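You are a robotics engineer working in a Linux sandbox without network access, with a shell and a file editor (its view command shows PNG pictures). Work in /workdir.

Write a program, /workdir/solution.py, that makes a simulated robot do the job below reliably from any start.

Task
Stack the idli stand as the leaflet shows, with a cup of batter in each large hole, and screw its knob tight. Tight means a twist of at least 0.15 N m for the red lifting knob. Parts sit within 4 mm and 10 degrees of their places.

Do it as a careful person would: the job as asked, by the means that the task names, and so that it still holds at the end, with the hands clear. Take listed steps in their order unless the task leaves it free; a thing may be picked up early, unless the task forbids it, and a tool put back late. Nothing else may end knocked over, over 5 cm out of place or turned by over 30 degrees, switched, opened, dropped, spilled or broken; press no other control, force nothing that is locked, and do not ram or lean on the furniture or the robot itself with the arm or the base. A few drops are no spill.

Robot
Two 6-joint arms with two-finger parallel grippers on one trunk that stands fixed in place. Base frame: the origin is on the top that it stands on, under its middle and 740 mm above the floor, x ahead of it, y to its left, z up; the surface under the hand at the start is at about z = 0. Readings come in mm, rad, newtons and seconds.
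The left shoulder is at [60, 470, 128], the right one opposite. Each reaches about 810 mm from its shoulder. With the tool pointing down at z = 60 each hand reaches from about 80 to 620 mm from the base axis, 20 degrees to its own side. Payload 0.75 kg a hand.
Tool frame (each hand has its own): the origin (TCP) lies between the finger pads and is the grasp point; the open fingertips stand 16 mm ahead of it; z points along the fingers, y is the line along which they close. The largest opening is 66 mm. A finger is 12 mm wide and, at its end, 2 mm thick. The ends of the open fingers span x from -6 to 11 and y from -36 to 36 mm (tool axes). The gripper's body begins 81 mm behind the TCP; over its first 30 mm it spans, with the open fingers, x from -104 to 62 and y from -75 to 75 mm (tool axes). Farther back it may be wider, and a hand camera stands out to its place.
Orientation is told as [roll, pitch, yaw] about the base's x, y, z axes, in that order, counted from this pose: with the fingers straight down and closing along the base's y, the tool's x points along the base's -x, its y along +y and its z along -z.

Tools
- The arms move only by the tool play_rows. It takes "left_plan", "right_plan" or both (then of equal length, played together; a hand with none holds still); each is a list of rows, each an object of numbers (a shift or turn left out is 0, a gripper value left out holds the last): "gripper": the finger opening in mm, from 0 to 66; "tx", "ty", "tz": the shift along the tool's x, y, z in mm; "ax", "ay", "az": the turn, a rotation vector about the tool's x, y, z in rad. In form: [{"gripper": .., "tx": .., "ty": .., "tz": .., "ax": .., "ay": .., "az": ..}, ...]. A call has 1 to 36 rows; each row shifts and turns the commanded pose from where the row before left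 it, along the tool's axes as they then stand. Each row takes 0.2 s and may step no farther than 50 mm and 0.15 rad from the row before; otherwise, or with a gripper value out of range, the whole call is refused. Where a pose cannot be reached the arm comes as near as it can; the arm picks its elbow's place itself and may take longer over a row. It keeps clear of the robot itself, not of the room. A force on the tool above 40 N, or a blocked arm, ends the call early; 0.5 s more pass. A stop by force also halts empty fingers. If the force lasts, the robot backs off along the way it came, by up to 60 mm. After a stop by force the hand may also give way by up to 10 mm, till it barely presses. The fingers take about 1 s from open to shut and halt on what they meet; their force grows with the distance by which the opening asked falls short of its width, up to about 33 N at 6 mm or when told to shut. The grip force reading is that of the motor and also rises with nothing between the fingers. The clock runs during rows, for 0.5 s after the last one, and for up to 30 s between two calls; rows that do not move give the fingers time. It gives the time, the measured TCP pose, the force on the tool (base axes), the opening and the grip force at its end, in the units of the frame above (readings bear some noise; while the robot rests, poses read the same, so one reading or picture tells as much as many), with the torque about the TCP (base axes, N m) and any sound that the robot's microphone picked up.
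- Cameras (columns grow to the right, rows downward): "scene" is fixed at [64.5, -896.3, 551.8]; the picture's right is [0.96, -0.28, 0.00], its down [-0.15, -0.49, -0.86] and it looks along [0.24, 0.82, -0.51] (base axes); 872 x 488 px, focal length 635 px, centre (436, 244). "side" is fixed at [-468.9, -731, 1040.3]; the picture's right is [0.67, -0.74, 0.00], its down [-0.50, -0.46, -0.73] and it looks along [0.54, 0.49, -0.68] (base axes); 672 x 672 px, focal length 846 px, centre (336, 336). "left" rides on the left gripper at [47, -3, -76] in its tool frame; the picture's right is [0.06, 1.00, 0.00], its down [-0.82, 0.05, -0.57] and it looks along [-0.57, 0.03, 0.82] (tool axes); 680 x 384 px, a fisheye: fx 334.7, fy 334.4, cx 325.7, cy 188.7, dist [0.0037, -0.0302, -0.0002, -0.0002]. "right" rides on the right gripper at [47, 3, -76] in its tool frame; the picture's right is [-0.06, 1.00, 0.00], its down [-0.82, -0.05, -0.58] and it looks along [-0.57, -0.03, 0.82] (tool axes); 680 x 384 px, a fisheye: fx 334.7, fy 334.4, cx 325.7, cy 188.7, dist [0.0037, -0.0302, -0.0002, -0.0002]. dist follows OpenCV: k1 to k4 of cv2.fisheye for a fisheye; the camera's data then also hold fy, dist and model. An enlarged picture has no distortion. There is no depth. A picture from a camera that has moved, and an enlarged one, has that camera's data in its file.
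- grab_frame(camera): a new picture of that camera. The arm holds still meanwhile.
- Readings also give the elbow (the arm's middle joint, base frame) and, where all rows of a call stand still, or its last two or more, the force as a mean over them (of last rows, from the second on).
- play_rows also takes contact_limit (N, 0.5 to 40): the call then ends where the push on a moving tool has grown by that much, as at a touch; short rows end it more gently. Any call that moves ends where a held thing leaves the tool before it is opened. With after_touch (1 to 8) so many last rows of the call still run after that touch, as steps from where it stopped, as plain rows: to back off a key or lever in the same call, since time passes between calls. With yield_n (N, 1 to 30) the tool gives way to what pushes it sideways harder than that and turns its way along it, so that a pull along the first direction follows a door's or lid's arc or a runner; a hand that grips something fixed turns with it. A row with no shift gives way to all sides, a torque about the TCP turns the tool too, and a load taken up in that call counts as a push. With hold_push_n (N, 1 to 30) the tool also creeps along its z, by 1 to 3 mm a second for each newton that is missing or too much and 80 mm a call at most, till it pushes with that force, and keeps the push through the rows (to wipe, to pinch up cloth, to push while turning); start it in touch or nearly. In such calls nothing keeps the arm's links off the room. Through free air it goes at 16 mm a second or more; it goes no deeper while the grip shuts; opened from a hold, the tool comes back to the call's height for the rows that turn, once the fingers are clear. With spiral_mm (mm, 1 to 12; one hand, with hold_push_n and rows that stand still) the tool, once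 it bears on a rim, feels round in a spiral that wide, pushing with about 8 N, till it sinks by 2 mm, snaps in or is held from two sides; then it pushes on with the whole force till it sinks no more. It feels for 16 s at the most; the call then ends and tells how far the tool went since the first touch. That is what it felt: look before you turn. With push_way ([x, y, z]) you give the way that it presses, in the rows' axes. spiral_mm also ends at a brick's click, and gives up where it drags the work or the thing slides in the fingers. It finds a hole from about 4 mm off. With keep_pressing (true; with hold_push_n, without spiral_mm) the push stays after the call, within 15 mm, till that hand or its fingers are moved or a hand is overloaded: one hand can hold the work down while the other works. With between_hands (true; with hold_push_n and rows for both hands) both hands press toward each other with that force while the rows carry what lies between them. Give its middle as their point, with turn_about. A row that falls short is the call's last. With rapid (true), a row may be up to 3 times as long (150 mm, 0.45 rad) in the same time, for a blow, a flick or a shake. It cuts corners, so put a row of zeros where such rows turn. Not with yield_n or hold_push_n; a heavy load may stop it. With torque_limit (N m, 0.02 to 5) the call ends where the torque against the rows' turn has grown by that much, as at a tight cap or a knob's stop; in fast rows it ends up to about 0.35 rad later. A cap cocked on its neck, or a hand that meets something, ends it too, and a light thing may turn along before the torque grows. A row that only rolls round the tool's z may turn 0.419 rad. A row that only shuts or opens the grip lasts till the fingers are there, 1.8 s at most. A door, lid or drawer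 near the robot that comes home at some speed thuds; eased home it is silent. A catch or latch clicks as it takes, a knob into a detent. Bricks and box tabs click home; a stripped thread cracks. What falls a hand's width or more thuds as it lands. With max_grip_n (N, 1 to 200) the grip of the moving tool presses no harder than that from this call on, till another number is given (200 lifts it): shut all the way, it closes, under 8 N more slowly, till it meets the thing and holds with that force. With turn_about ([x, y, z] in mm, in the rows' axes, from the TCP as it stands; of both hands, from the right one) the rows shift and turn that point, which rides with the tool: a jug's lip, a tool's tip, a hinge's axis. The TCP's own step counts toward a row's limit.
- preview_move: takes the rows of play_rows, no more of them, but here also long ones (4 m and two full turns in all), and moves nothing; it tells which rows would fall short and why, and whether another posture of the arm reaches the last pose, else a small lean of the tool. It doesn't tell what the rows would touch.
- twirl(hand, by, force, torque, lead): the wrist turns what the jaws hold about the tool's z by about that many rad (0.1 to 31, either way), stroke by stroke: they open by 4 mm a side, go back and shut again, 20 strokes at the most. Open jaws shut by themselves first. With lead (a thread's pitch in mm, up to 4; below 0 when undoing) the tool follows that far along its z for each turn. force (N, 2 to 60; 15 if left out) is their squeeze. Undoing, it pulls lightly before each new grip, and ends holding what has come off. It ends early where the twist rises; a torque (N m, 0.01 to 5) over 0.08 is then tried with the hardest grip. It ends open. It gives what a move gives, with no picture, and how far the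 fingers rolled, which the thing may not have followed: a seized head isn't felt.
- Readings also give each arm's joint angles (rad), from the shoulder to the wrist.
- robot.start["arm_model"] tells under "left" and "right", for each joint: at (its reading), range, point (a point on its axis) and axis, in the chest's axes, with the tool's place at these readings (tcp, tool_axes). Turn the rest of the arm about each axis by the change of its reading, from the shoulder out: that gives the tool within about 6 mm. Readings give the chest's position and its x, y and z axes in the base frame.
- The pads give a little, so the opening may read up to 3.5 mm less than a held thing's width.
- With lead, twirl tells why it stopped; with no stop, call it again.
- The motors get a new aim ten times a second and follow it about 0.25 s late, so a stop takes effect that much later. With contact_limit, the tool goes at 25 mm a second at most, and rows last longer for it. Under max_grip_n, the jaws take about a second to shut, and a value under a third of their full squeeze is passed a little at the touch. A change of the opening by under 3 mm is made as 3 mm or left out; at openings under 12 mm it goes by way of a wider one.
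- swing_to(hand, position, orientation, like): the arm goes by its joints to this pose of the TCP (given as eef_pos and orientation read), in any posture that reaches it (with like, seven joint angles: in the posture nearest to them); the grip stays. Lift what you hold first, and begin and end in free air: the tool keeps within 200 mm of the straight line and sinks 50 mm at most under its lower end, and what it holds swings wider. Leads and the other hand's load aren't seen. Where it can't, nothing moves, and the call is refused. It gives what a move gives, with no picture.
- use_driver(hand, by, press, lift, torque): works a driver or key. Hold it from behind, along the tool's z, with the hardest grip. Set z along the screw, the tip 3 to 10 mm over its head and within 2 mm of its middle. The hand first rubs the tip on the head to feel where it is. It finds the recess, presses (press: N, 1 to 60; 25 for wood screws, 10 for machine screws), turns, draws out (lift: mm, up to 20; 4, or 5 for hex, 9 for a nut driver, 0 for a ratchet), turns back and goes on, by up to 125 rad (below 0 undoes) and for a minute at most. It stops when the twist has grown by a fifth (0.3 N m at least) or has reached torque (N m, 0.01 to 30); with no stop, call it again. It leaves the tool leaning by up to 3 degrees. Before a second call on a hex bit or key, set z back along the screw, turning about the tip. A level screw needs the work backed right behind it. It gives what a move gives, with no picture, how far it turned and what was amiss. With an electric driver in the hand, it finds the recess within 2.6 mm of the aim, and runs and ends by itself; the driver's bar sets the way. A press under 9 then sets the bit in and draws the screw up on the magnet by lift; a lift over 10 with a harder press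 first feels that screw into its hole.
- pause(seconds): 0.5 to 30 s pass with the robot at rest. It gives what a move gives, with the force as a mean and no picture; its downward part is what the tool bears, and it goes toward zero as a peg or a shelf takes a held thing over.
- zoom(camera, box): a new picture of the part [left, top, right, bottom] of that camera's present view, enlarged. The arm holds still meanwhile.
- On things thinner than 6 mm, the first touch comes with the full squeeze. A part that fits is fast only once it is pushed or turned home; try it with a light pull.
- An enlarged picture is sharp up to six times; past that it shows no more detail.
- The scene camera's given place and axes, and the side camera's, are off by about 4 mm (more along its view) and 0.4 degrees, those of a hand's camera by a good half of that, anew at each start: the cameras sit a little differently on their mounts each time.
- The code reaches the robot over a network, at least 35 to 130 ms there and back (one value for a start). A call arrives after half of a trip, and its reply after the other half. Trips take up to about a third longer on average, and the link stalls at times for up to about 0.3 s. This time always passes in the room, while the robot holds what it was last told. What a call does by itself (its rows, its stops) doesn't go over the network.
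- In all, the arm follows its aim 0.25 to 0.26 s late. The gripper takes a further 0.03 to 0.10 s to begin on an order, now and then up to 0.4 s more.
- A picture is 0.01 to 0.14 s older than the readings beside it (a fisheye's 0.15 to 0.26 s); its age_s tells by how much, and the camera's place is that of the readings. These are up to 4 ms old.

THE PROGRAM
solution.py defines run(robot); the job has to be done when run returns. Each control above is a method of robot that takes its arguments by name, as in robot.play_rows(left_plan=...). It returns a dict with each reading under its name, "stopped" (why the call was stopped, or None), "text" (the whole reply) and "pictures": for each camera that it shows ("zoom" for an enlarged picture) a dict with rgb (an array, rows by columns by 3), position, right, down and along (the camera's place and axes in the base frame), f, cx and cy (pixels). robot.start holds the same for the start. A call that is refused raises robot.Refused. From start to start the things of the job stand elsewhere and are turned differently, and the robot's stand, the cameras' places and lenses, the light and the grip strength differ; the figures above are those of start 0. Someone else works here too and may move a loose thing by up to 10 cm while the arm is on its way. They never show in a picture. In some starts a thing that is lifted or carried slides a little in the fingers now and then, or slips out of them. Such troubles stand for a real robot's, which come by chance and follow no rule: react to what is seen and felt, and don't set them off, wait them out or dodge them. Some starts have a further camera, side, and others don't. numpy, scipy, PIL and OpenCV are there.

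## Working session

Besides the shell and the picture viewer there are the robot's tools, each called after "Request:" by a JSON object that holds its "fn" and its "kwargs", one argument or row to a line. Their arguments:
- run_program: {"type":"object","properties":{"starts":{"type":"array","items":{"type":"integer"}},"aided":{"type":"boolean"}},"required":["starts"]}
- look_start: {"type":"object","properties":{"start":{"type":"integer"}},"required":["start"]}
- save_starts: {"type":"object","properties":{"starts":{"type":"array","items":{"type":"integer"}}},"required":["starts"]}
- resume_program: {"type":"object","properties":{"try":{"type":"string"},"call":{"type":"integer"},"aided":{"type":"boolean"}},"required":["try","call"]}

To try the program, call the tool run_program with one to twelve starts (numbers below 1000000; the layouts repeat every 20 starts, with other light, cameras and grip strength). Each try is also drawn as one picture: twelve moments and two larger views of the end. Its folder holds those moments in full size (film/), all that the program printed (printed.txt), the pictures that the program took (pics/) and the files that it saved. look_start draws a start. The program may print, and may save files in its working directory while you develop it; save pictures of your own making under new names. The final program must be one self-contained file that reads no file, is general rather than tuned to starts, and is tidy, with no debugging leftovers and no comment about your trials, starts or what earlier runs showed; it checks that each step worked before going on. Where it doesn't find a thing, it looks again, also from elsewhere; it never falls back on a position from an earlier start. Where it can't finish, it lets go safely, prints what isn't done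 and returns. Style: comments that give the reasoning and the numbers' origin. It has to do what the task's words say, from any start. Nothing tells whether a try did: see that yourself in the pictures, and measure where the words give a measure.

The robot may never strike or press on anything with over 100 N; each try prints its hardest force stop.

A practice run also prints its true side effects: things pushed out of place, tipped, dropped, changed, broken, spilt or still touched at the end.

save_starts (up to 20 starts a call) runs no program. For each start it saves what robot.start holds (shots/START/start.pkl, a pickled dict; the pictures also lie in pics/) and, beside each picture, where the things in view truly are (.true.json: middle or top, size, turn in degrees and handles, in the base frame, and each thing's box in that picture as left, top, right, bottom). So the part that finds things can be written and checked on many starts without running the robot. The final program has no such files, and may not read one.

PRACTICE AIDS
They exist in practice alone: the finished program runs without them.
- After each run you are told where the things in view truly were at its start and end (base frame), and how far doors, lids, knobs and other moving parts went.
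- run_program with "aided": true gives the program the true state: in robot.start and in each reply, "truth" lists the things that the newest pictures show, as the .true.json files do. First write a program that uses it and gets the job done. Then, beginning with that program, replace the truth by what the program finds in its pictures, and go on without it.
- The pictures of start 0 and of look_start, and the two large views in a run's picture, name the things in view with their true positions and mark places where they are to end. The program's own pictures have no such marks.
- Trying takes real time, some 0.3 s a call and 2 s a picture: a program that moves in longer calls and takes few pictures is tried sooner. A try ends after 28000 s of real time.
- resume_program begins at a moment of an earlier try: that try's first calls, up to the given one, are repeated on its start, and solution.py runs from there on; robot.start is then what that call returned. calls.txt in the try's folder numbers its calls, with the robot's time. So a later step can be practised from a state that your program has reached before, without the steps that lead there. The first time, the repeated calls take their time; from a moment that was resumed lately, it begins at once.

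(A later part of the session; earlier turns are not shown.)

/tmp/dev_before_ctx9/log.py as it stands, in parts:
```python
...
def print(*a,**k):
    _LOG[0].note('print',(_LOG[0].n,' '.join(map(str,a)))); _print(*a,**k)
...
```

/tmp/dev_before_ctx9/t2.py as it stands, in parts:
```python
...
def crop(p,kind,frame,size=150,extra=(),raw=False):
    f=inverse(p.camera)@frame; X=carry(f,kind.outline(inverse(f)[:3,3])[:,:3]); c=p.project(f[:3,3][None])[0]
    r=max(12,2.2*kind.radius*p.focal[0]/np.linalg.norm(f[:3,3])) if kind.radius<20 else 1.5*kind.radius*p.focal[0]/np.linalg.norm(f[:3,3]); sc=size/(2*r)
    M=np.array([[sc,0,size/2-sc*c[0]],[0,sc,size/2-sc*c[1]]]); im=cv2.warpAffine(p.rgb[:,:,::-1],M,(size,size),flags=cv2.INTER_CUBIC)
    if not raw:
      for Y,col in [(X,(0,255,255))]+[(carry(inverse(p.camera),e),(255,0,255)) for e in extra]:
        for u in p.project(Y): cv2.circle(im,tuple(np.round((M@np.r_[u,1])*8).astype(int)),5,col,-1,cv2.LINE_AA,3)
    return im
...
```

Request:
{"fn": "run_program", "kwargs": {
  "starts": [85,86,87,88,89,90,91,92,93,94,95,96]
}}

```text
start 85: the program ran to its end; ended at 1467 s after 641 calls; force stops 0; side effects: none; picture: runs/032_start85/film.png
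truly, at the start (base frame, mm): idli stand base middle [382.0, 0.0, 82.0], turned -90.0 degrees; idli cup middle [253.0, 461.0, 19.0], turned -95.0 degrees; idli cup middle [246.0, 369.0, 19.0], turned -95.0 degrees; idli cup middle [239.0, 278.0, 19.0], turned -95.0 degrees; idli cup middle [231.0, 186.0, 19.0], turned -95.0 degrees; black spacer middle [263.0, -145.0, 18.0], turned -91.0 degrees; holed idli plate middle [435.0, -207.0, 13.0], turned -91.0 degrees; idli cup middle [358.0, 453.0, 19.0], turned -95.0 degrees; idli cup middle [351.0, 361.0, 19.0], turned -95.0 degrees; idli cup middle [343.0, 269.0, 19.0], turned -95.0 degrees; idli cup middle [336.0, 178.0, 19.0], turned -95.0 degrees; black spacer middle [262.0, -200.0, 18.0], turned -91.0 degrees; holed idli plate middle [295.0, -392.0, 13.0], turned -91.0 degrees; idli cup middle [463.0, 444.0, 19.0], turned -95.0 degrees; idli cup middle [455.0, 353.0, 19.0], turned -95.0 degrees; idli cup middle [448.0, 261.0, 19.0], turned -95.0 degrees
truly, at the end (base frame, mm): idli stand base middle [206.0, -4.0, 82.0], turned -70.0 degrees; idli cup middle [183.0, -49.0, 109.0], turned -107.0 degrees; idli cup middle [227.0, 42.0, 65.0], turned 116.0 degrees; idli cup middle [227.0, 42.0, 22.0], turned 142.0 degrees; idli cup middle [251.0, -25.0, 22.0], turned -3.0 degrees; black spacer middle [207.0, -4.0, 51.0], turned 36.0 degrees; holed idli plate middle [206.0, -4.0, 73.0], turned -71.0 degrees; idli cup middle [229.0, 41.0, 109.0], turned -76.0 degrees; idli cup middle [160.0, 18.0, 65.0], turned -16.0 degrees; idli cup middle [251.0, -25.0, 65.0], turned -76.0 degrees; idli cup middle [184.0, -50.0, 22.0], turned 94.0 degrees; black spacer middle [206.0, -4.0, 95.0], turned 41.0 degrees; holed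 idli plate middle [206.0, -4.0, 117.0], turned -72.0 degrees; idli cup middle [160.0, 19.0, 109.0], turned -17.0 degrees; idli cup middle [251.0, -26.0, 109.0], turned 55.0 degrees; idli cup middle [184.0, -50.0, 65.0], turned 64.0 degrees
Setback at setting the stand within reach: the stand did not get to its place
Done: the stand is stacked, and its knob is tightened to about 0.33 N m.

start 86: the program ran to its end; ended at 1439 s after 628 calls; force stops 0; side effects: none; picture: runs/032_start86/film.png
truly, at the start (base frame, mm): idli stand base middle [369.0, 3.0, 82.0], turned -95.0 degrees; idli cup middle [234.0, 460.0, 19.0], turned -87.0 degrees; idli cup middle [239.0, 368.0, 19.0], turned -87.0 degrees; idli cup middle [243.0, 276.0, 19.0], turned -87.0 degrees; idli cup middle [248.0, 184.0, 19.0], turned -87.0 degrees; black spacer middle [250.0, -159.0, 18.0], turned -92.0 degrees; holed idli plate middle [421.0, -224.0, 13.0], turned -92.0 degrees; idli cup middle [339.0, 465.0, 19.0], turned -87.0 degrees; idli cup middle [344.0, 373.0, 19.0], turned -87.0 degrees; idli cup middle [348.0, 281.0, 19.0], turned -87.0 degrees; idli cup middle [353.0, 190.0, 19.0], turned -87.0 degrees; black spacer middle [249.0, -214.0, 18.0], turned -92.0 degrees; holed idli plate middle [280.0, -407.0, 13.0], turned -92.0 degrees; idli cup middle [444.0, 470.0, 19.0], turned -87.0 degrees; idli cup middle [449.0, 378.0, 19.0], turned -87.0 degrees; idli cup middle [453.0, 286.0, 19.0], turned -87.0 degrees
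truly, at the end (base frame, mm): idli stand base middle [219.0, -3.0, 82.0], turned -75.0 degrees; idli cup middle [193.0, -46.0, 109.0], turned -78.0 degrees; idli cup middle [192.0, -47.0, 65.0], turned 92.0 degrees; idli cup middle [244.0, 42.0, 22.0], turned 147.0 degrees; idli cup middle [263.0, -28.0, 22.0], turned -2.0 degrees; black spacer middle [219.0, -4.0, 51.0], turned 35.0 degrees; holed idli plate middle [218.0, -3.0, 73.0], turned -76.0 degrees; idli cup middle [244.0, 40.0, 109.0], turned -77.0 degrees; idli cup middle [175.0, 23.0, 65.0], turned 3.0 degrees; idli cup middle [262.0, -29.0, 65.0], turned -69.0 degrees; idli cup middle [193.0, -46.0, 22.0], turned 98.0 degrees; black spacer middle [219.0, -4.0, 95.0], turned 37.0 degrees; holed idli plate middle [218.0, -3.0, 117.0], turned 14.0 degrees; idli cup middle [174.0, 23.0, 109.0], turned -6.0 degrees; idli cup middle [262.0, -29.0, 109.0], turned 61.0 degrees; idli cup middle [245.0, 40.0, 65.0], turned 141.0 degrees
Done: the stand is stacked, and its knob is tightened to about 0.33 N m.

start 87: the program ran to its end; ended at 1393 s after 620 calls; force stops 0; side effects: none; picture: runs/032_start87/film.png
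truly, at the start (base frame, mm): idli stand base middle [364.0, -20.0, 82.0], turned -83.0 degrees; idli cup middle [251.0, 457.0, 19.0], turned -94.0 degrees; idli cup middle [244.0, 365.0, 19.0], turned -94.0 degrees; idli cup middle [238.0, 274.0, 19.0], turned -94.0 degrees; idli cup middle [231.0, 182.0, 19.0], turned -94.0 degrees; black spacer middle [254.0, -182.0, 18.0], turned -90.0 degrees; holed idli plate middle [427.0, -242.0, 13.0], turned -90.0 degrees; idli cup middle [355.0, 450.0, 19.0], turned -94.0 degrees; idli cup middle [349.0, 358.0, 19.0], turned -94.0 degrees; idli cup middle [343.0, 266.0, 19.0], turned -94.0 degrees; idli cup middle [336.0, 174.0, 19.0], turned -94.0 degrees; black spacer middle [254.0, -237.0, 18.0], turned -90.0 degrees; holed idli plate middle [291.0, -429.0, 13.0], turned -90.0 degrees; idli cup middle [460.0, 442.0, 19.0], turned -94.0 degrees; idli cup middle [454.0, 351.0, 19.0], turned -94.0 degrees; idli cup middle [447.0, 259.0, 19.0], turned -94.0 degrees
truly, at the end (base frame, mm): idli stand base middle [210.0, -9.0, 82.0], turned -72.0 degrees; idli cup middle [254.0, -33.0, 109.0], turned 17.0 degrees; idli cup middle [164.0, 15.0, 65.0], turned 30.0 degrees; idli cup middle [165.0, 14.0, 22.0], turned 43.0 degrees; idli cup middle [187.0, -54.0, 22.0], turned -179.0 degrees; black spacer middle [209.0, -8.0, 51.0], turned 36.0 degrees; holed idli plate middle [210.0, -9.0, 73.0], turned -73.0 degrees; idli cup middle [165.0, 16.0, 109.0], turned -100.0 degrees; idli cup middle [233.0, 36.0, 65.0], turned -163.0 degrees; idli cup middle [186.0, -53.0, 65.0], turned 108.0 degrees; idli cup middle [255.0, -31.0, 22.0], turned 80.0 degrees; black spacer middle [210.0, -9.0, 95.0], turned 41.0 degrees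; holed idli plate middle [210.0, -9.0, 117.0], turned -164.0 degrees; idli cup middle [234.0, 36.0, 109.0], turned 179.0 degrees; idli cup middle [185.0, -53.0, 109.0], turned -44.0 degrees; idli cup middle [254.0, -31.0, 65.0], turned 76.0 degrees
Done: the stand is stacked, and its knob is tightened to about 0.33 N m.

start 88: the program ran to its end; ended at 1473 s after 631 calls; force stops 0; side effects: none; picture: runs/032_start88/film.png
truly, at the start (base frame, mm): idli stand base middle [400.0, 7.0, 82.0], turned -92.0 degrees; idli cup middle [252.0, 475.0, 19.0], turned -94.0 degrees; idli cup middle [245.0, 383.0, 19.0], turned -94.0 degrees; idli cup middle [238.0, 291.0, 19.0], turned -94.0 degrees; idli cup middle [232.0, 199.0, 19.0], turned -94.0 degrees; black spacer middle [261.0, -166.0, 18.0], turned -91.0 degrees; holed idli plate middle [432.0, -230.0, 13.0], turned -91.0 degrees; idli cup middle [356.0, 467.0, 19.0], turned -94.0 degrees; idli cup middle [350.0, 375.0, 19.0], turned -94.0 degrees; idli cup middle [343.0, 283.0, 19.0], turned -94.0 degrees; idli cup middle [336.0, 192.0, 19.0], turned -94.0 degrees; black spacer middle [260.0, -221.0, 18.0], turned -91.0 degrees; holed idli plate middle [293.0, -414.0, 13.0], turned -91.0 degrees; idli cup middle [461.0, 459.0, 19.0], turned -94.0 degrees; idli cup middle [454.0, 368.0, 19.0], turned -94.0 degrees; idli cup middle [448.0, 276.0, 19.0], turned -94.0 degrees
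truly, at the end (base frame, mm): idli stand base middle [214.0, -2.0, 82.0], turned -67.0 degrees; idli cup middle [260.0, -22.0, 109.0], turned 23.0 degrees; idli cup middle [234.0, 44.0, 65.0], turned 101.0 degrees; idli cup middle [166.0, 17.0, 22.0], turned -11.0 degrees; idli cup middle [260.0, -21.0, 22.0], turned 1.0 degrees; black spacer middle [214.0, -2.0, 51.0], turned 41.0 degrees; holed idli plate middle [214.0, -2.0, 73.0], turned -68.0 degrees; idli cup middle [167.0, 17.0, 109.0], turned 124.0 degrees; idli cup middle [167.0, 18.0, 65.0], turned -14.0 degrees; idli cup middle [260.0, -22.0, 65.0], turned -73.0 degrees; idli cup middle [195.0, -49.0, 22.0], turned 96.0 degrees; holed idli plate middle [214.0, -2.0, 117.0], turned 22.0 degrees; idli cup middle [233.0, 45.0, 109.0], turned -169.0 degrees; idli cup middle [195.0, -49.0, 109.0], turned -41.0 degrees; idli cup middle [193.0, -48.0, 65.0], turned 71.0 degrees; idli cup middle [232.0, 45.0, 22.0], turned 144.0 degrees
Setback at cup 3 of tier 3: stopped in row 10 (left hand): the held thing left the tool; the commanded pose is now the measured one
Setback at cup 3 of tier 3: the cup is not in its place
Done: the stand is stacked, and its knob is tightened to about 0.32 N m.

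start 89: the program ran to its end; ended at 1415 s after 634 calls; force stops 0; side effects: none; picture: runs/032_start89/film.png
truly, at the start (base frame, mm): idli stand base middle [372.0, 10.0, 82.0], turned -88.0 degrees; idli cup middle [241.0, 455.0, 19.0], turned -89.0 degrees; idli cup middle [242.0, 363.0, 19.0], turned -89.0 degrees; idli cup middle [243.0, 271.0, 19.0], turned -89.0 degrees; idli cup middle [245.0, 179.0, 19.0], turned -89.0 degrees; black spacer middle [252.0, -155.0, 18.0], turned -91.0 degrees; holed idli plate middle [423.0, -219.0, 13.0], turned -91.0 degrees; idli cup middle [346.0, 456.0, 19.0], turned -89.0 degrees; idli cup middle [347.0, 364.0, 19.0], turned -89.0 degrees; idli cup middle [348.0, 272.0, 19.0], turned -89.0 degrees; idli cup middle [350.0, 180.0, 19.0], turned -89.0 degrees; black spacer middle [251.0, -210.0, 18.0], turned -91.0 degrees; holed idli plate middle [284.0, -403.0, 13.0], turned -91.0 degrees; idli cup middle [451.0, 457.0, 19.0], turned -89.0 degrees; idli cup middle [452.0, 365.0, 19.0], turned -89.0 degrees; idli cup middle [453.0, 273.0, 19.0], turned -89.0 degrees
truly, at the end (base frame, mm): idli stand base middle [216.0, -3.0, 82.0], turned -74.0 degrees; idli cup middle [191.0, -46.0, 109.0], turned -95.0 degrees; idli cup middle [172.0, 22.0, 65.0], turned 27.0 degrees; idli cup middle [172.0, 21.0, 22.0], turned 30.0 degrees; idli cup middle [192.0, -47.0, 22.0], turned 179.0 degrees; black spacer middle [216.0, -3.0, 51.0], turned 33.0 degrees; holed idli plate middle [217.0, -2.0, 73.0], turned -74.0 degrees; idli cup middle [172.0, 23.0, 109.0], turned -9.0 degrees; idli cup middle [241.0, 42.0, 65.0], turned -159.0 degrees; idli cup middle [191.0, -46.0, 65.0], turned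 105.0 degrees; idli cup middle [261.0, -27.0, 22.0], turned 88.0 degrees; black spacer middle [216.0, -2.0, 95.0], turned 37.0 degrees; holed idli plate middle [216.0, -2.0, 117.0], turned 15.0 degrees; idli cup middle [241.0, 42.0, 109.0], turned -166.0 degrees; idli cup middle [261.0, -27.0, 109.0], turned 55.0 degrees; idli cup middle [260.0, -27.0, 65.0], turned 88.0 degrees
Done: the stand is stacked, and its knob is tightened to about 0.30 N m.

start 90: the program ran to its end; ended at 1379 s after 614 calls; force stops 0; side effects: none; picture: runs/032_start90/film.png
truly, at the start (base frame, mm): idli stand base middle [372.0, -5.0, 82.0], turned -89.0 degrees; idli cup middle [248.0, 443.0, 19.0], turned -91.0 degrees; idli cup middle [246.0, 351.0, 19.0], turned -91.0 degrees; idli cup middle [244.0, 259.0, 19.0], turned -91.0 degrees; idli cup middle [242.0, 168.0, 19.0], turned -91.0 degrees; black spacer middle [234.0, -191.0, 18.0], turned -86.0 degrees; holed idli plate middle [411.0, -239.0, 13.0], turned -86.0 degrees; idli cup middle [353.0, 441.0, 19.0], turned -91.0 degrees; idli cup middle [351.0, 349.0, 19.0], turned -91.0 degrees; idli cup middle [349.0, 257.0, 19.0], turned -91.0 degrees; idli cup middle [346.0, 165.0, 19.0], turned -91.0 degrees; black spacer middle [238.0, -245.0, 18.0], turned -86.0 degrees; holed idli plate middle [287.0, -435.0, 13.0], turned -86.0 degrees; idli cup middle [458.0, 439.0, 19.0], turned -91.0 degrees; idli cup middle [456.0, 347.0, 19.0], turned -91.0 degrees; idli cup middle [454.0, 255.0, 19.0], turned -91.0 degrees
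truly, at the end (base frame, mm): idli stand base middle [218.0, -2.0, 82.0], turned -68.0 degrees; idli cup middle [264.0, -23.0, 109.0], turned 24.0 degrees; idli cup middle [171.0, 18.0, 65.0], turned 37.0 degrees; idli cup middle [172.0, 18.0, 22.0], turned 43.0 degrees; idli cup middle [198.0, -49.0, 22.0], turned -174.0 degrees; black spacer middle [218.0, -2.0, 51.0], turned 36.0 degrees; holed idli plate middle [218.0, -2.0, 73.0], turned -68.0 degrees; idli cup middle [172.0, 19.0, 109.0], turned -91.0 degrees; idli cup middle [238.0, 44.0, 65.0], turned -144.0 degrees; idli cup middle [198.0, -49.0, 65.0], turned 114.0 degrees; idli cup middle [265.0, -23.0, 22.0], turned 84.0 degrees; black spacer middle [218.0, -2.0, 95.0], turned 39.0 degrees; holed idli plate middle [218.0, -2.0, 117.0], turned 21.0 degrees; idli cup middle [238.0, 44.0, 109.0], turned -168.0 degrees; idli cup middle [197.0, -49.0, 109.0], turned -36.0 degrees; idli cup middle [264.0, -23.0, 65.0], turned 84.0 degrees
Done: the stand is stacked, and its knob is tightened to about 0.33 N m.

start 91: the program ran to its end; ended at 1414 s after 613 calls; force stops 0; side effects: none; picture: runs/032_start91/film.png
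truly, at the start (base frame, mm): idli stand base middle [397.0, -3.0, 82.0], turned -92.0 degrees; idli cup middle [236.0, 452.0, 19.0], turned -88.0 degrees; idli cup middle [239.0, 360.0, 19.0], turned -88.0 degrees; idli cup middle [242.0, 268.0, 19.0], turned -88.0 degrees; idli cup middle [244.0, 176.0, 19.0], turned -88.0 degrees; black spacer middle [238.0, -159.0, 18.0], turned -88.0 degrees; holed idli plate middle [414.0, -213.0, 13.0], turned -88.0 degrees; idli cup middle [341.0, 455.0, 19.0], turned -88.0 degrees; idli cup middle [344.0, 363.0, 19.0], turned -88.0 degrees; idli cup middle [347.0, 271.0, 19.0], turned -88.0 degrees; idli cup middle [349.0, 179.0, 19.0], turned -88.0 degrees; black spacer middle [240.0, -214.0, 18.0], turned -88.0 degrees; holed idli plate middle [285.0, -405.0, 13.0], turned -88.0 degrees; idli cup middle [446.0, 459.0, 19.0], turned -88.0 degrees; idli cup middle [449.0, 367.0, 19.0], turned -88.0 degrees; idli cup middle [452.0, 275.0, 19.0], turned -88.0 degrees
truly, at the end (base frame, mm): idli stand base middle [216.0, -1.0, 82.0], turned -67.0 degrees; idli cup middle [262.0, -21.0, 109.0], turned 35.0 degrees; idli cup middle [236.0, 45.0, 65.0], turned 108.0 degrees; idli cup middle [235.0, 46.0, 22.0], turned 151.0 degrees; idli cup middle [263.0, -20.0, 22.0], turned 6.0 degrees; black spacer middle [217.0, -2.0, 51.0], turned 46.0 degrees; holed idli plate middle [216.0, -1.0, 73.0], turned -68.0 degrees; idli cup middle [236.0, 46.0, 109.0], turned -163.0 degrees; idli cup middle [169.0, 19.0, 65.0], turned -7.0 degrees; idli cup middle [264.0, -21.0, 65.0], turned 22.0 degrees; idli cup middle [197.0, -47.0, 22.0], turned 96.0 degrees; black spacer middle [216.0, -2.0, 95.0], turned 47.0 degrees; holed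 idli plate middle [216.0, -1.0, 117.0], turned 22.0 degrees; idli cup middle [170.0, 19.0, 109.0], turned -8.0 degrees; idli cup middle [196.0, -47.0, 109.0], turned -31.0 degrees; idli cup middle [195.0, -48.0, 65.0], turned 65.0 degrees
Setback at cup 1 of tier 2: the cup was no longer where it had been seen
Done: the stand is stacked, and its knob is tightened to about 0.36 N m.

start 92: the program ran to its end; ended at 1473 s after 647 calls; force stops 0; side effects: none; picture: runs/032_start92/film.png
truly, at the start (base frame, mm): idli stand base middle [359.0, -1.0, 82.0], turned -98.0 degrees; idli cup middle [262.0, 453.0, 19.0], turned -90.0 degrees; idli cup middle [262.0, 361.0, 19.0], turned -90.0 degrees; idli cup middle [262.0, 269.0, 19.0], turned -90.0 degrees; idli cup middle [262.0, 177.0, 19.0], turned -90.0 degrees; black spacer middle [261.0, -165.0, 18.0], turned -90.0 degrees; holed idli plate middle [435.0, -224.0, 13.0], turned -90.0 degrees; idli cup middle [367.0, 453.0, 19.0], turned -90.0 degrees; idli cup middle [367.0, 361.0, 19.0], turned -90.0 degrees; idli cup middle [367.0, 269.0, 19.0], turned -90.0 degrees; idli cup middle [367.0, 177.0, 19.0], turned -90.0 degrees; black spacer middle [262.0, -220.0, 18.0], turned -90.0 degrees; holed idli plate middle [300.0, -412.0, 13.0], turned -90.0 degrees; idli cup middle [472.0, 453.0, 19.0], turned -90.0 degrees; idli cup middle [472.0, 361.0, 19.0], turned -90.0 degrees; idli cup middle [472.0, 269.0, 19.0], turned -90.0 degrees
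truly, at the end (base frame, mm): idli stand base middle [223.0, 2.0, 82.0], turned -78.0 degrees; idli cup middle [197.0, -42.0, 109.0], turned -103.0 degrees; idli cup middle [195.0, -40.0, 65.0], turned 91.0 degrees; idli cup middle [250.0, 45.0, 22.0], turned 139.0 degrees; idli cup middle [265.0, -26.0, 22.0], turned -5.0 degrees; black spacer middle [223.0, 1.0, 51.0], turned 28.0 degrees; holed idli plate middle [223.0, 2.0, 73.0], turned -78.0 degrees; idli cup middle [248.0, 45.0, 109.0], turned -76.0 degrees; idli cup middle [180.0, 30.0, 65.0], turned -11.0 degrees; idli cup middle [181.0, 29.0, 22.0], turned -11.0 degrees; idli cup middle [196.0, -41.0, 22.0], turned 96.0 degrees; black spacer middle [224.0, 2.0, 95.0], turned 42.0 degrees; holed idli plate middle [223.0, 2.0, 117.0], turned -165.0 degrees; idli cup middle [179.0, 27.0, 109.0], turned 0.0 degrees; idli cup middle [267.0, -23.0, 109.0], turned 60.0 degrees; idli cup middle [251.0, 44.0, 65.0], turned 98.0 degrees
Setback at cup 3 of tier 2: stopped in row 10 (left hand): the held thing left the tool; the commanded pose is now the measured one
Setback at cup 3 of tier 2: the cup is not in its place
Setback at cup 2 of tier 3: stopped in row 11 (left hand): the held thing left the tool; the commanded pose is now the measured one
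Setback at cup 2 of tier 3: the cup is not in its place
Done: the stand is stacked, and its knob is tightened to about 0.33 N m.

start 93: the program ran to its end; ended at 1488 s after 650 calls; force stops 0; side effects: none; picture: runs/032_start93/film.png
truly, at the start (base frame, mm): idli stand base middle [394.0, -52.0, 82.0], turned -84.0 degrees; idli cup middle [241.0, 401.0, 19.0], turned -87.0 degrees; idli cup middle [247.0, 309.0, 19.0], turned -87.0 degrees; idli cup middle [252.0, 218.0, 19.0], turned -87.0 degrees; idli cup middle [257.0, 126.0, 19.0], turned -87.0 degrees; black spacer middle [242.0, -222.0, 18.0], turned -87.0 degrees; holed idli plate middle [418.0, -272.0, 13.0], turned -87.0 degrees; idli cup middle [346.0, 407.0, 19.0], turned -87.0 degrees; idli cup middle [351.0, 315.0, 19.0], turned -87.0 degrees; idli cup middle [357.0, 224.0, 19.0], turned -87.0 degrees; idli cup middle [362.0, 132.0, 19.0], turned -87.0 degrees; black spacer middle [245.0, -277.0, 18.0], turned -87.0 degrees; holed idli plate middle [293.0, -467.0, 13.0], turned -87.0 degrees; idli cup middle [451.0, 413.0, 19.0], turned -87.0 degrees; idli cup middle [456.0, 321.0, 19.0], turned -87.0 degrees; idli cup middle [461.0, 229.0, 19.0], turned -87.0 degrees
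truly, at the end (base frame, mm): idli stand base middle [207.0, -25.0, 82.0], turned -79.0 degrees; idli cup middle [237.0, 16.0, 109.0], turned -24.0 degrees; idli cup middle [247.0, -54.0, 65.0], turned 86.0 degrees; idli cup middle [165.0, 4.0, 22.0], turned 33.0 degrees; idli cup middle [178.0, -67.0, 22.0], turned 176.0 degrees; black spacer middle [208.0, -24.0, 51.0], turned 13.0 degrees; holed idli plate middle [206.0, -24.0, 73.0], turned 100.0 degrees; idli cup middle [176.0, -64.0, 109.0], turned -179.0 degrees; idli cup middle [236.0, 17.0, 65.0], turned -155.0 degrees; idli cup middle [236.0, 17.0, 22.0], turned 154.0 degrees; idli cup middle [248.0, -53.0, 22.0], turned 86.0 degrees; black spacer middle [206.0, -25.0, 95.0], turned 17.0 degrees; holed idli plate middle [206.0, -24.0, 117.0], turned 8.0 degrees; idli cup middle [166.0, 6.0, 109.0], turned -12.0 degrees; idli cup middle [247.0, -55.0, 109.0], turned 50.0 degrees; idli cup middle [165.0, 5.0, 65.0], turned -7.0 degrees
Setback at the plate of tier 3: the plate does not slide down the post
Setback at the plate of tier 3: the plate does not slide down the post
Setback at cup 3 of tier 3: the cup was no longer where it had been seen
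Done: the stand is stacked, and its knob is tightened to about 0.33 N m.

start 94: the program ran to its end; ended at 1525 s after 652 calls; force stops 0; side effects: none; picture: runs/032_start94/film.png
truly, at the start (base frame, mm): idli stand base middle [407.0, -50.0, 82.0], turned -97.0 degrees; idli cup middle [249.0, 400.0, 19.0], turned -90.0 degrees; idli cup middle [250.0, 308.0, 19.0], turned -90.0 degrees; idli cup middle [250.0, 216.0, 19.0], turned -90.0 degrees; idli cup middle [251.0, 124.0, 19.0], turned -90.0 degrees; black spacer middle [254.0, -208.0, 18.0], turned -93.0 degrees; holed idli plate middle [423.0, -278.0, 13.0], turned -93.0 degrees; idli cup middle [354.0, 401.0, 19.0], turned -90.0 degrees; idli cup middle [355.0, 309.0, 19.0], turned -90.0 degrees; idli cup middle [355.0, 217.0, 19.0], turned -90.0 degrees; idli cup middle [356.0, 125.0, 19.0], turned -90.0 degrees; black spacer middle [251.0, -263.0, 18.0], turned -93.0 degrees; holed idli plate middle [277.0, -456.0, 13.0], turned -93.0 degrees; idli cup middle [459.0, 402.0, 19.0], turned -90.0 degrees; idli cup middle [460.0, 310.0, 19.0], turned -90.0 degrees; idli cup middle [460.0, 218.0, 19.0], turned -90.0 degrees
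truly, at the end (base frame, mm): idli stand base middle [202.0, -32.0, 82.0], turned -74.0 degrees; idli cup middle [176.0, -76.0, 109.0], turned -96.0 degrees; idli cup middle [176.0, -76.0, 65.0], turned 84.0 degrees; idli cup middle [226.0, 12.0, 22.0], turned 140.0 degrees; idli cup middle [246.0, -57.0, 22.0], turned -4.0 degrees; black spacer middle [202.0, -33.0, 51.0], turned 48.0 degrees; holed idli plate middle [202.0, -32.0, 73.0], turned 104.0 degrees; idli cup middle [226.0, 12.0, 109.0], turned -72.0 degrees; idli cup middle [158.0, -6.0, 65.0], turned -11.0 degrees; idli cup middle [158.0, -8.0, 22.0], turned -11.0 degrees; idli cup middle [177.0, -76.0, 22.0], turned 98.0 degrees; black spacer middle [201.0, -32.0, 95.0], turned 26.0 degrees; holed idli plate middle [201.0, -32.0, 117.0], turned -165.0 degrees; idli cup middle [157.0, -6.0, 109.0], turned -6.0 degrees; idli cup middle [245.0, -58.0, 109.0], turned 54.0 degrees; idli cup middle [228.0, 11.0, 65.0], turned 144.0 degrees
Setback at setting the stand within reach: the stand was no longer where it had been seen
Done: the stand is stacked, and its knob is tightened to about 0.32 N m.

start 95: the program ran to its end; ended at 1403 s after 608 calls; force stops 0; side effects: none; picture: runs/032_start95/film.png
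truly, at the start (base frame, mm): idli stand base middle [396.0, -3.0, 82.0], turned -90.0 degrees; idli cup middle [262.0, 453.0, 19.0], turned -90.0 degrees; idli cup middle [262.0, 361.0, 19.0], turned -90.0 degrees; idli cup middle [262.0, 269.0, 19.0], turned -90.0 degrees; idli cup middle [262.0, 177.0, 19.0], turned -90.0 degrees; black spacer middle [236.0, -188.0, 18.0], turned -86.0 degrees; holed idli plate middle [413.0, -237.0, 13.0], turned -86.0 degrees; idli cup middle [367.0, 453.0, 19.0], turned -90.0 degrees; idli cup middle [367.0, 361.0, 19.0], turned -90.0 degrees; idli cup middle [367.0, 269.0, 19.0], turned -90.0 degrees; idli cup middle [367.0, 177.0, 19.0], turned -90.0 degrees; black spacer middle [240.0, -243.0, 18.0], turned -86.0 degrees; holed idli plate middle [289.0, -432.0, 13.0], turned -86.0 degrees; idli cup middle [472.0, 453.0, 19.0], turned -90.0 degrees; idli cup middle [472.0, 361.0, 19.0], turned -90.0 degrees; idli cup middle [472.0, 269.0, 19.0], turned -90.0 degrees
truly, at the end (base frame, mm): idli stand base middle [212.0, -1.0, 82.0], turned -63.0 degrees; idli cup middle [260.0, -18.0, 109.0], turned 31.0 degrees; idli cup middle [259.0, -18.0, 65.0], turned 73.0 degrees; idli cup middle [164.0, 15.0, 22.0], turned 38.0 degrees; idli cup middle [196.0, -49.0, 22.0], turned -166.0 degrees; black spacer middle [212.0, -1.0, 51.0], turned 43.0 degrees; holed idli plate middle [212.0, -1.0, 73.0], turned -64.0 degrees; idli cup middle [164.0, 16.0, 109.0], turned -84.0 degrees; idli cup middle [228.0, 47.0, 65.0], turned -155.0 degrees; idli cup middle [228.0, 48.0, 22.0], turned -136.0 degrees; idli cup middle [260.0, -16.0, 22.0], turned 91.0 degrees; holed idli plate middle [212.0, -1.0, 117.0], turned -155.0 degrees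; idli cup middle [228.0, 47.0, 109.0], turned -162.0 degrees; idli cup middle [194.0, -49.0, 109.0], turned -31.0 degrees; idli cup middle [164.0, 15.0, 65.0], turned 0.0 degrees; idli cup middle [195.0, -49.0, 65.0], turned -83.0 degrees
Done: the stand is stacked, and its knob is tightened to about 0.34 N m.

start 96: the program ran to its end; ended at 1388 s after 616 calls; force stops 0; side effects: none; picture: runs/032_start96/film.png
truly, at the start (base frame, mm): idli stand base middle [393.0, -41.0, 82.0], turned -84.0 degrees; idli cup middle [259.0, 407.0, 19.0], turned -90.0 degrees; idli cup middle [258.0, 315.0, 19.0], turned -90.0 degrees; idli cup middle [258.0, 223.0, 19.0], turned -90.0 degrees; idli cup middle [258.0, 131.0, 19.0], turned -90.0 degrees; black spacer middle [253.0, -206.0, 18.0], turned -89.0 degrees; holed idli plate middle [428.0, -262.0, 13.0], turned -89.0 degrees; idli cup middle [364.0, 407.0, 19.0], turned -90.0 degrees; idli cup middle [363.0, 315.0, 19.0], turned -90.0 degrees; idli cup middle [363.0, 223.0, 19.0], turned -90.0 degrees; idli cup middle [363.0, 131.0, 19.0], turned -90.0 degrees; black spacer middle [255.0, -261.0, 18.0], turned -89.0 degrees; holed idli plate middle [296.0, -452.0, 13.0], turned -89.0 degrees; idli cup middle [469.0, 407.0, 19.0], turned -90.0 degrees; idli cup middle [468.0, 315.0, 19.0], turned -90.0 degrees; idli cup middle [468.0, 223.0, 19.0], turned -90.0 degrees
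truly, at the end (base frame, mm): idli stand base middle [211.0, -19.0, 82.0], turned -70.0 degrees; idli cup middle [257.0, -40.0, 109.0], turned 24.0 degrees; idli cup middle [257.0, -41.0, 65.0], turned 91.0 degrees; idli cup middle [166.0, 2.0, 22.0], turned 45.0 degrees; idli cup middle [190.0, -64.0, 22.0], turned -178.0 degrees; holed idli plate middle [211.0, -19.0, 73.0], turned 109.0 degrees; idli cup middle [166.0, 3.0, 109.0], turned -149.0 degrees; idli cup middle [233.0, 28.0, 65.0], turned -150.0 degrees; idli cup middle [232.0, 28.0, 22.0], turned 158.0 degrees; idli cup middle [257.0, -40.0, 22.0], turned 92.0 degrees; holed idli plate middle [211.0, -18.0, 117.0], turned -161.0 degrees; idli cup middle [233.0, 27.0, 109.0], turned -168.0 degrees; idli cup middle [190.0, -64.0, 109.0], turned -37.0 degrees; idli cup middle [166.0, 3.0, 65.0], turned 0.0 degrees; idli cup middle [189.0, -64.0, 65.0], turned 2.0 degrees; black spacer middle [211.0, -18.0, 139.0], turned 79.0 degrees
Setback at setting the stand within reach: the stand did not get to its place
Done: the stand is stacked, and its knob is tightened to about 0.33 N m.
```

View /workdir/runs/032_start93/film.png

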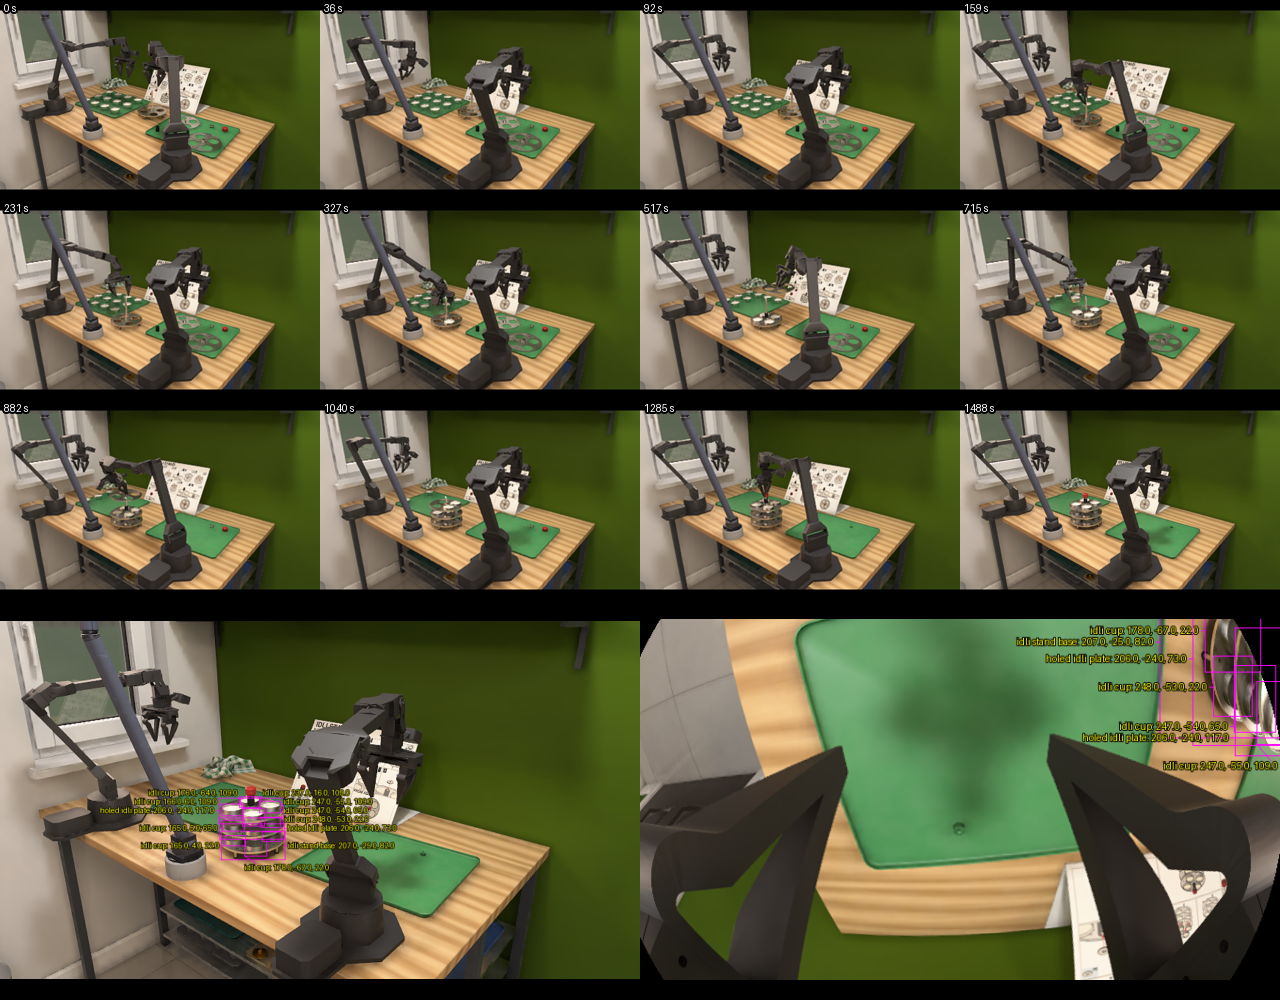

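```bash
cd /workdir && ls runs/032_start93 runs/032_start93/film && ls runs/032_start93/pics | tail -8 && python3 -c "
from PIL import Image; import glob
for f in sorted(glob.glob('runs/032_start93/film/*')): print(f, Image.open(f).size)" | tail -4; tail -5 runs/032_start93/calls.txt | cut -c1-200
```

```text
runs/032_start93:
calls.txt
film
film.png
pics
printed.txt
solution.py

runs/032_start93/film:
00_0s.png
01_36s.png
02_92s.png
03_159s.png
04_231s.png
05_327s.png
06_517s.png
07_715s.png
08_882s.png
09_1040s.png
10_1285s.png
11_1488s.png
650_right.json
650_right.png
660_right.json
660_right.png
670_right.json
670_right.png
681_right.json
681_right.png
runs/032_start93/film/08_882s.png (640, 400)
runs/032_start93/film/09_1040s.png (640, 400)
runs/032_start93/film/10_1285s.png (640, 400)
runs/032_start93/film/11_1488s.png (640, 400)
646 1475.2 s play_rows
647 1476.7 s play_rows
648 1477.7 s play_rows
649 1480.0 s play_rows
650 1487.5 s play_rows
```

```bash
cd /workdir && cat > dev/ends.py <<'EOF'
import sys,glob,json,numpy as np
from PIL import Image,ImageDraw
runs=sorted(glob.glob(f'/workdir/runs/{sys.argv[1]}_start*'),key=lambda r:int(r.split('start')[1]))
W=Image.new('RGB',(4*400,((len(runs)+3)//4)*400))
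for i,r in enumerate(runs):
    im=Image.open(sorted(glob.glob(r+'/film/*'))[-1]).convert('RGB'); a=np.array(im).astype(float)
    red=(a[...,0]>2.3*a[...,1])&(a[...,0]>2.3*a[...,2])&(a[...,0]>70)
    import cv2
    n,lab,st,c=cv2.connectedComponentsWithStats(red.astype(np.uint8))
    if n>1:
        k=1+st[1:,4].argmax(); x,y=c[k]; s=max(st[k,2],10)*4.2; box=(x-s,y-.45*s,x+s,y+1.55*s)
    else: box=(120,0,520,400)
    t=im.crop(tuple(map(int,box))).resize((400,400),Image.LANCZOS)
    ImageDraw.Draw(t).text((4,4),r.split('/')[-1],fill='yellow'); W.paste(t,(i%4*400,i//4*400))
W.save('/workdir/pics/ends.png')
W=Image.new('RGB',(4*400,((len(runs)+3)//4)*226))
for i,r in enumerate(runs):
    t=Image.open(sorted(glob.glob(r+'/pics/*_right.png'))[-1]).convert('RGB').resize((400,226),Image.LANCZOS)
    ImageDraw.Draw(t).text((4,4),r.split('/')[-1],fill='yellow'); W.paste(t,(i%4*400,i//4*226))
W.save('/workdir/pics/ends_hand.png')
EOF
python3 dev/ends.py 032
```

```text
(no output)
```

View /workdir/pics/ends.png

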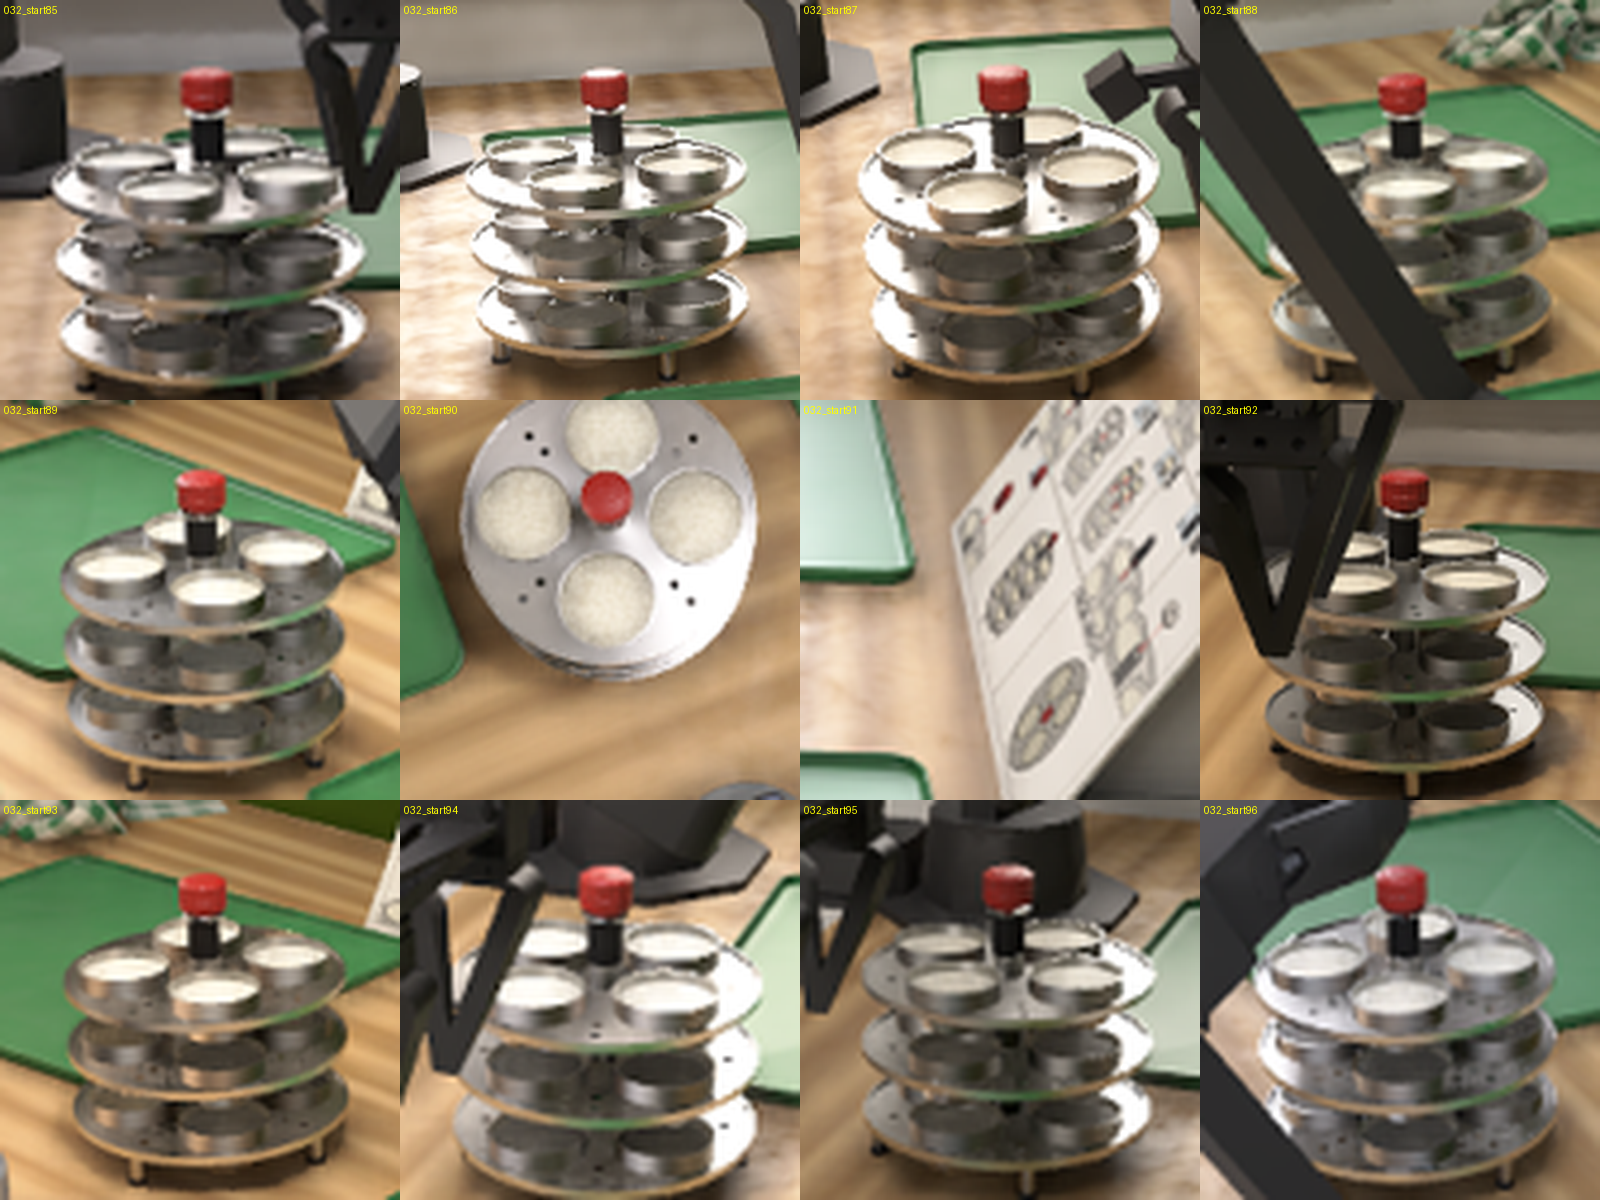

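View /workdir/pics/ends_hand.png

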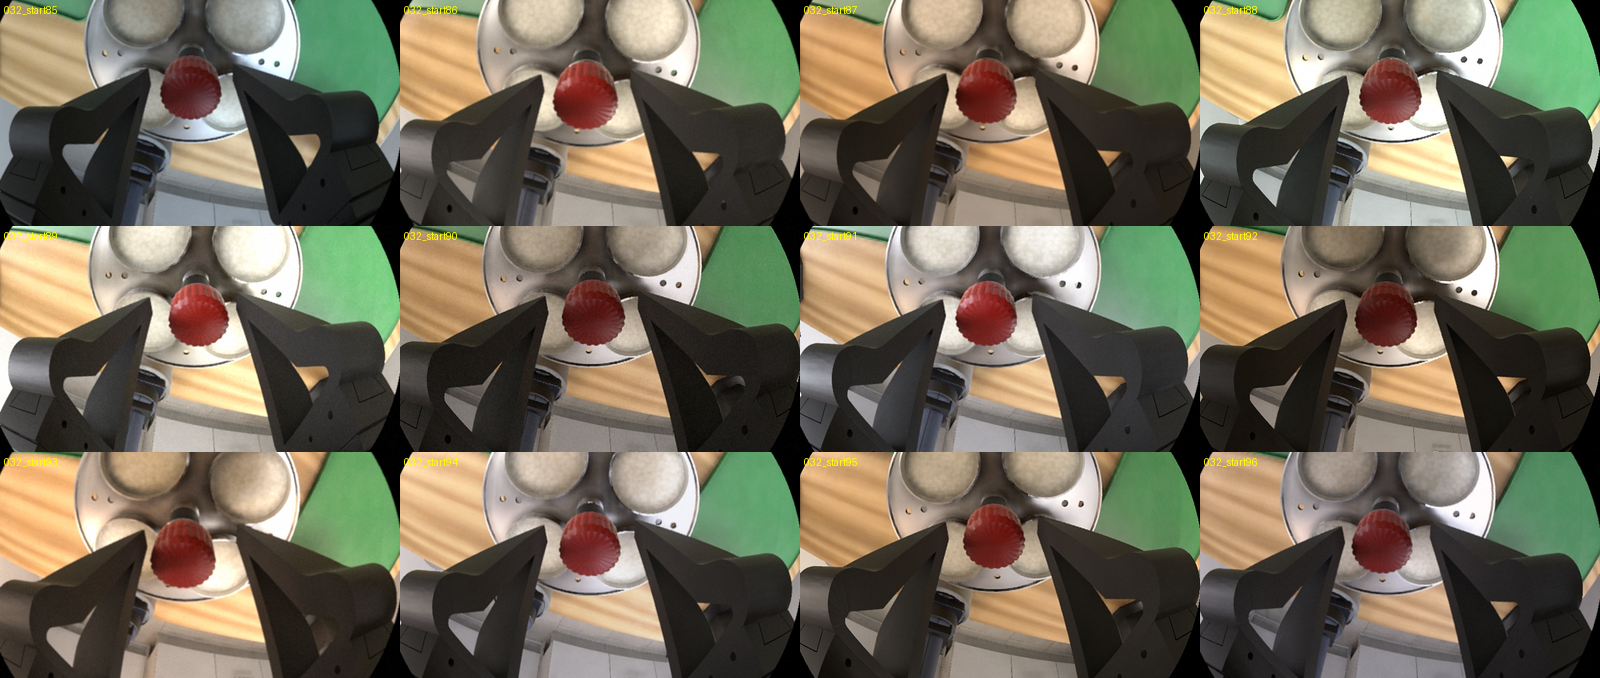

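```bash
cd /workdir && python3 - <<'EOF'
import glob
from PIL import Image,ImageDraw
runs=sorted(glob.glob('runs/032_start*'))
W=Image.new('RGB',(1360,540))
W.paste(Image.open(sorted(glob.glob('runs/032_start91/film/*'))[-1]).convert('RGB'),(0,60))
for i,r in enumerate(runs):
    z=sorted(glob.glob(r+'/pics/*zoom*.png'))[-1]
    t=Image.open(z).convert('RGB').resize((180,180),Image.LANCZOS); ImageDraw.Draw(t).text((3,3),r[-2:],fill='yellow'); W.paste(t,(640+i%4*180,i//4*180))
W.save('pics/m.png')
EOF
```

```text
(no output)
```

View /workdir/pics/m.png

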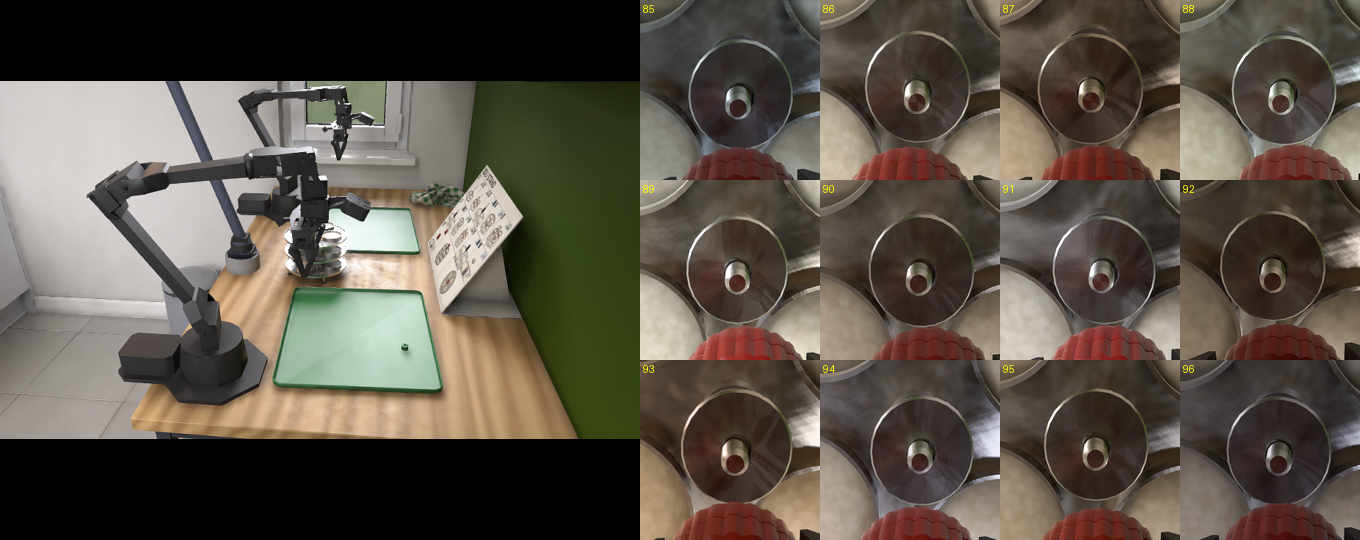

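```bash
cd /workdir && cmp solution.py dev/final_A.py && cmp solution.py runs/032_start85/solution.py && echo same
```

```text
same
```

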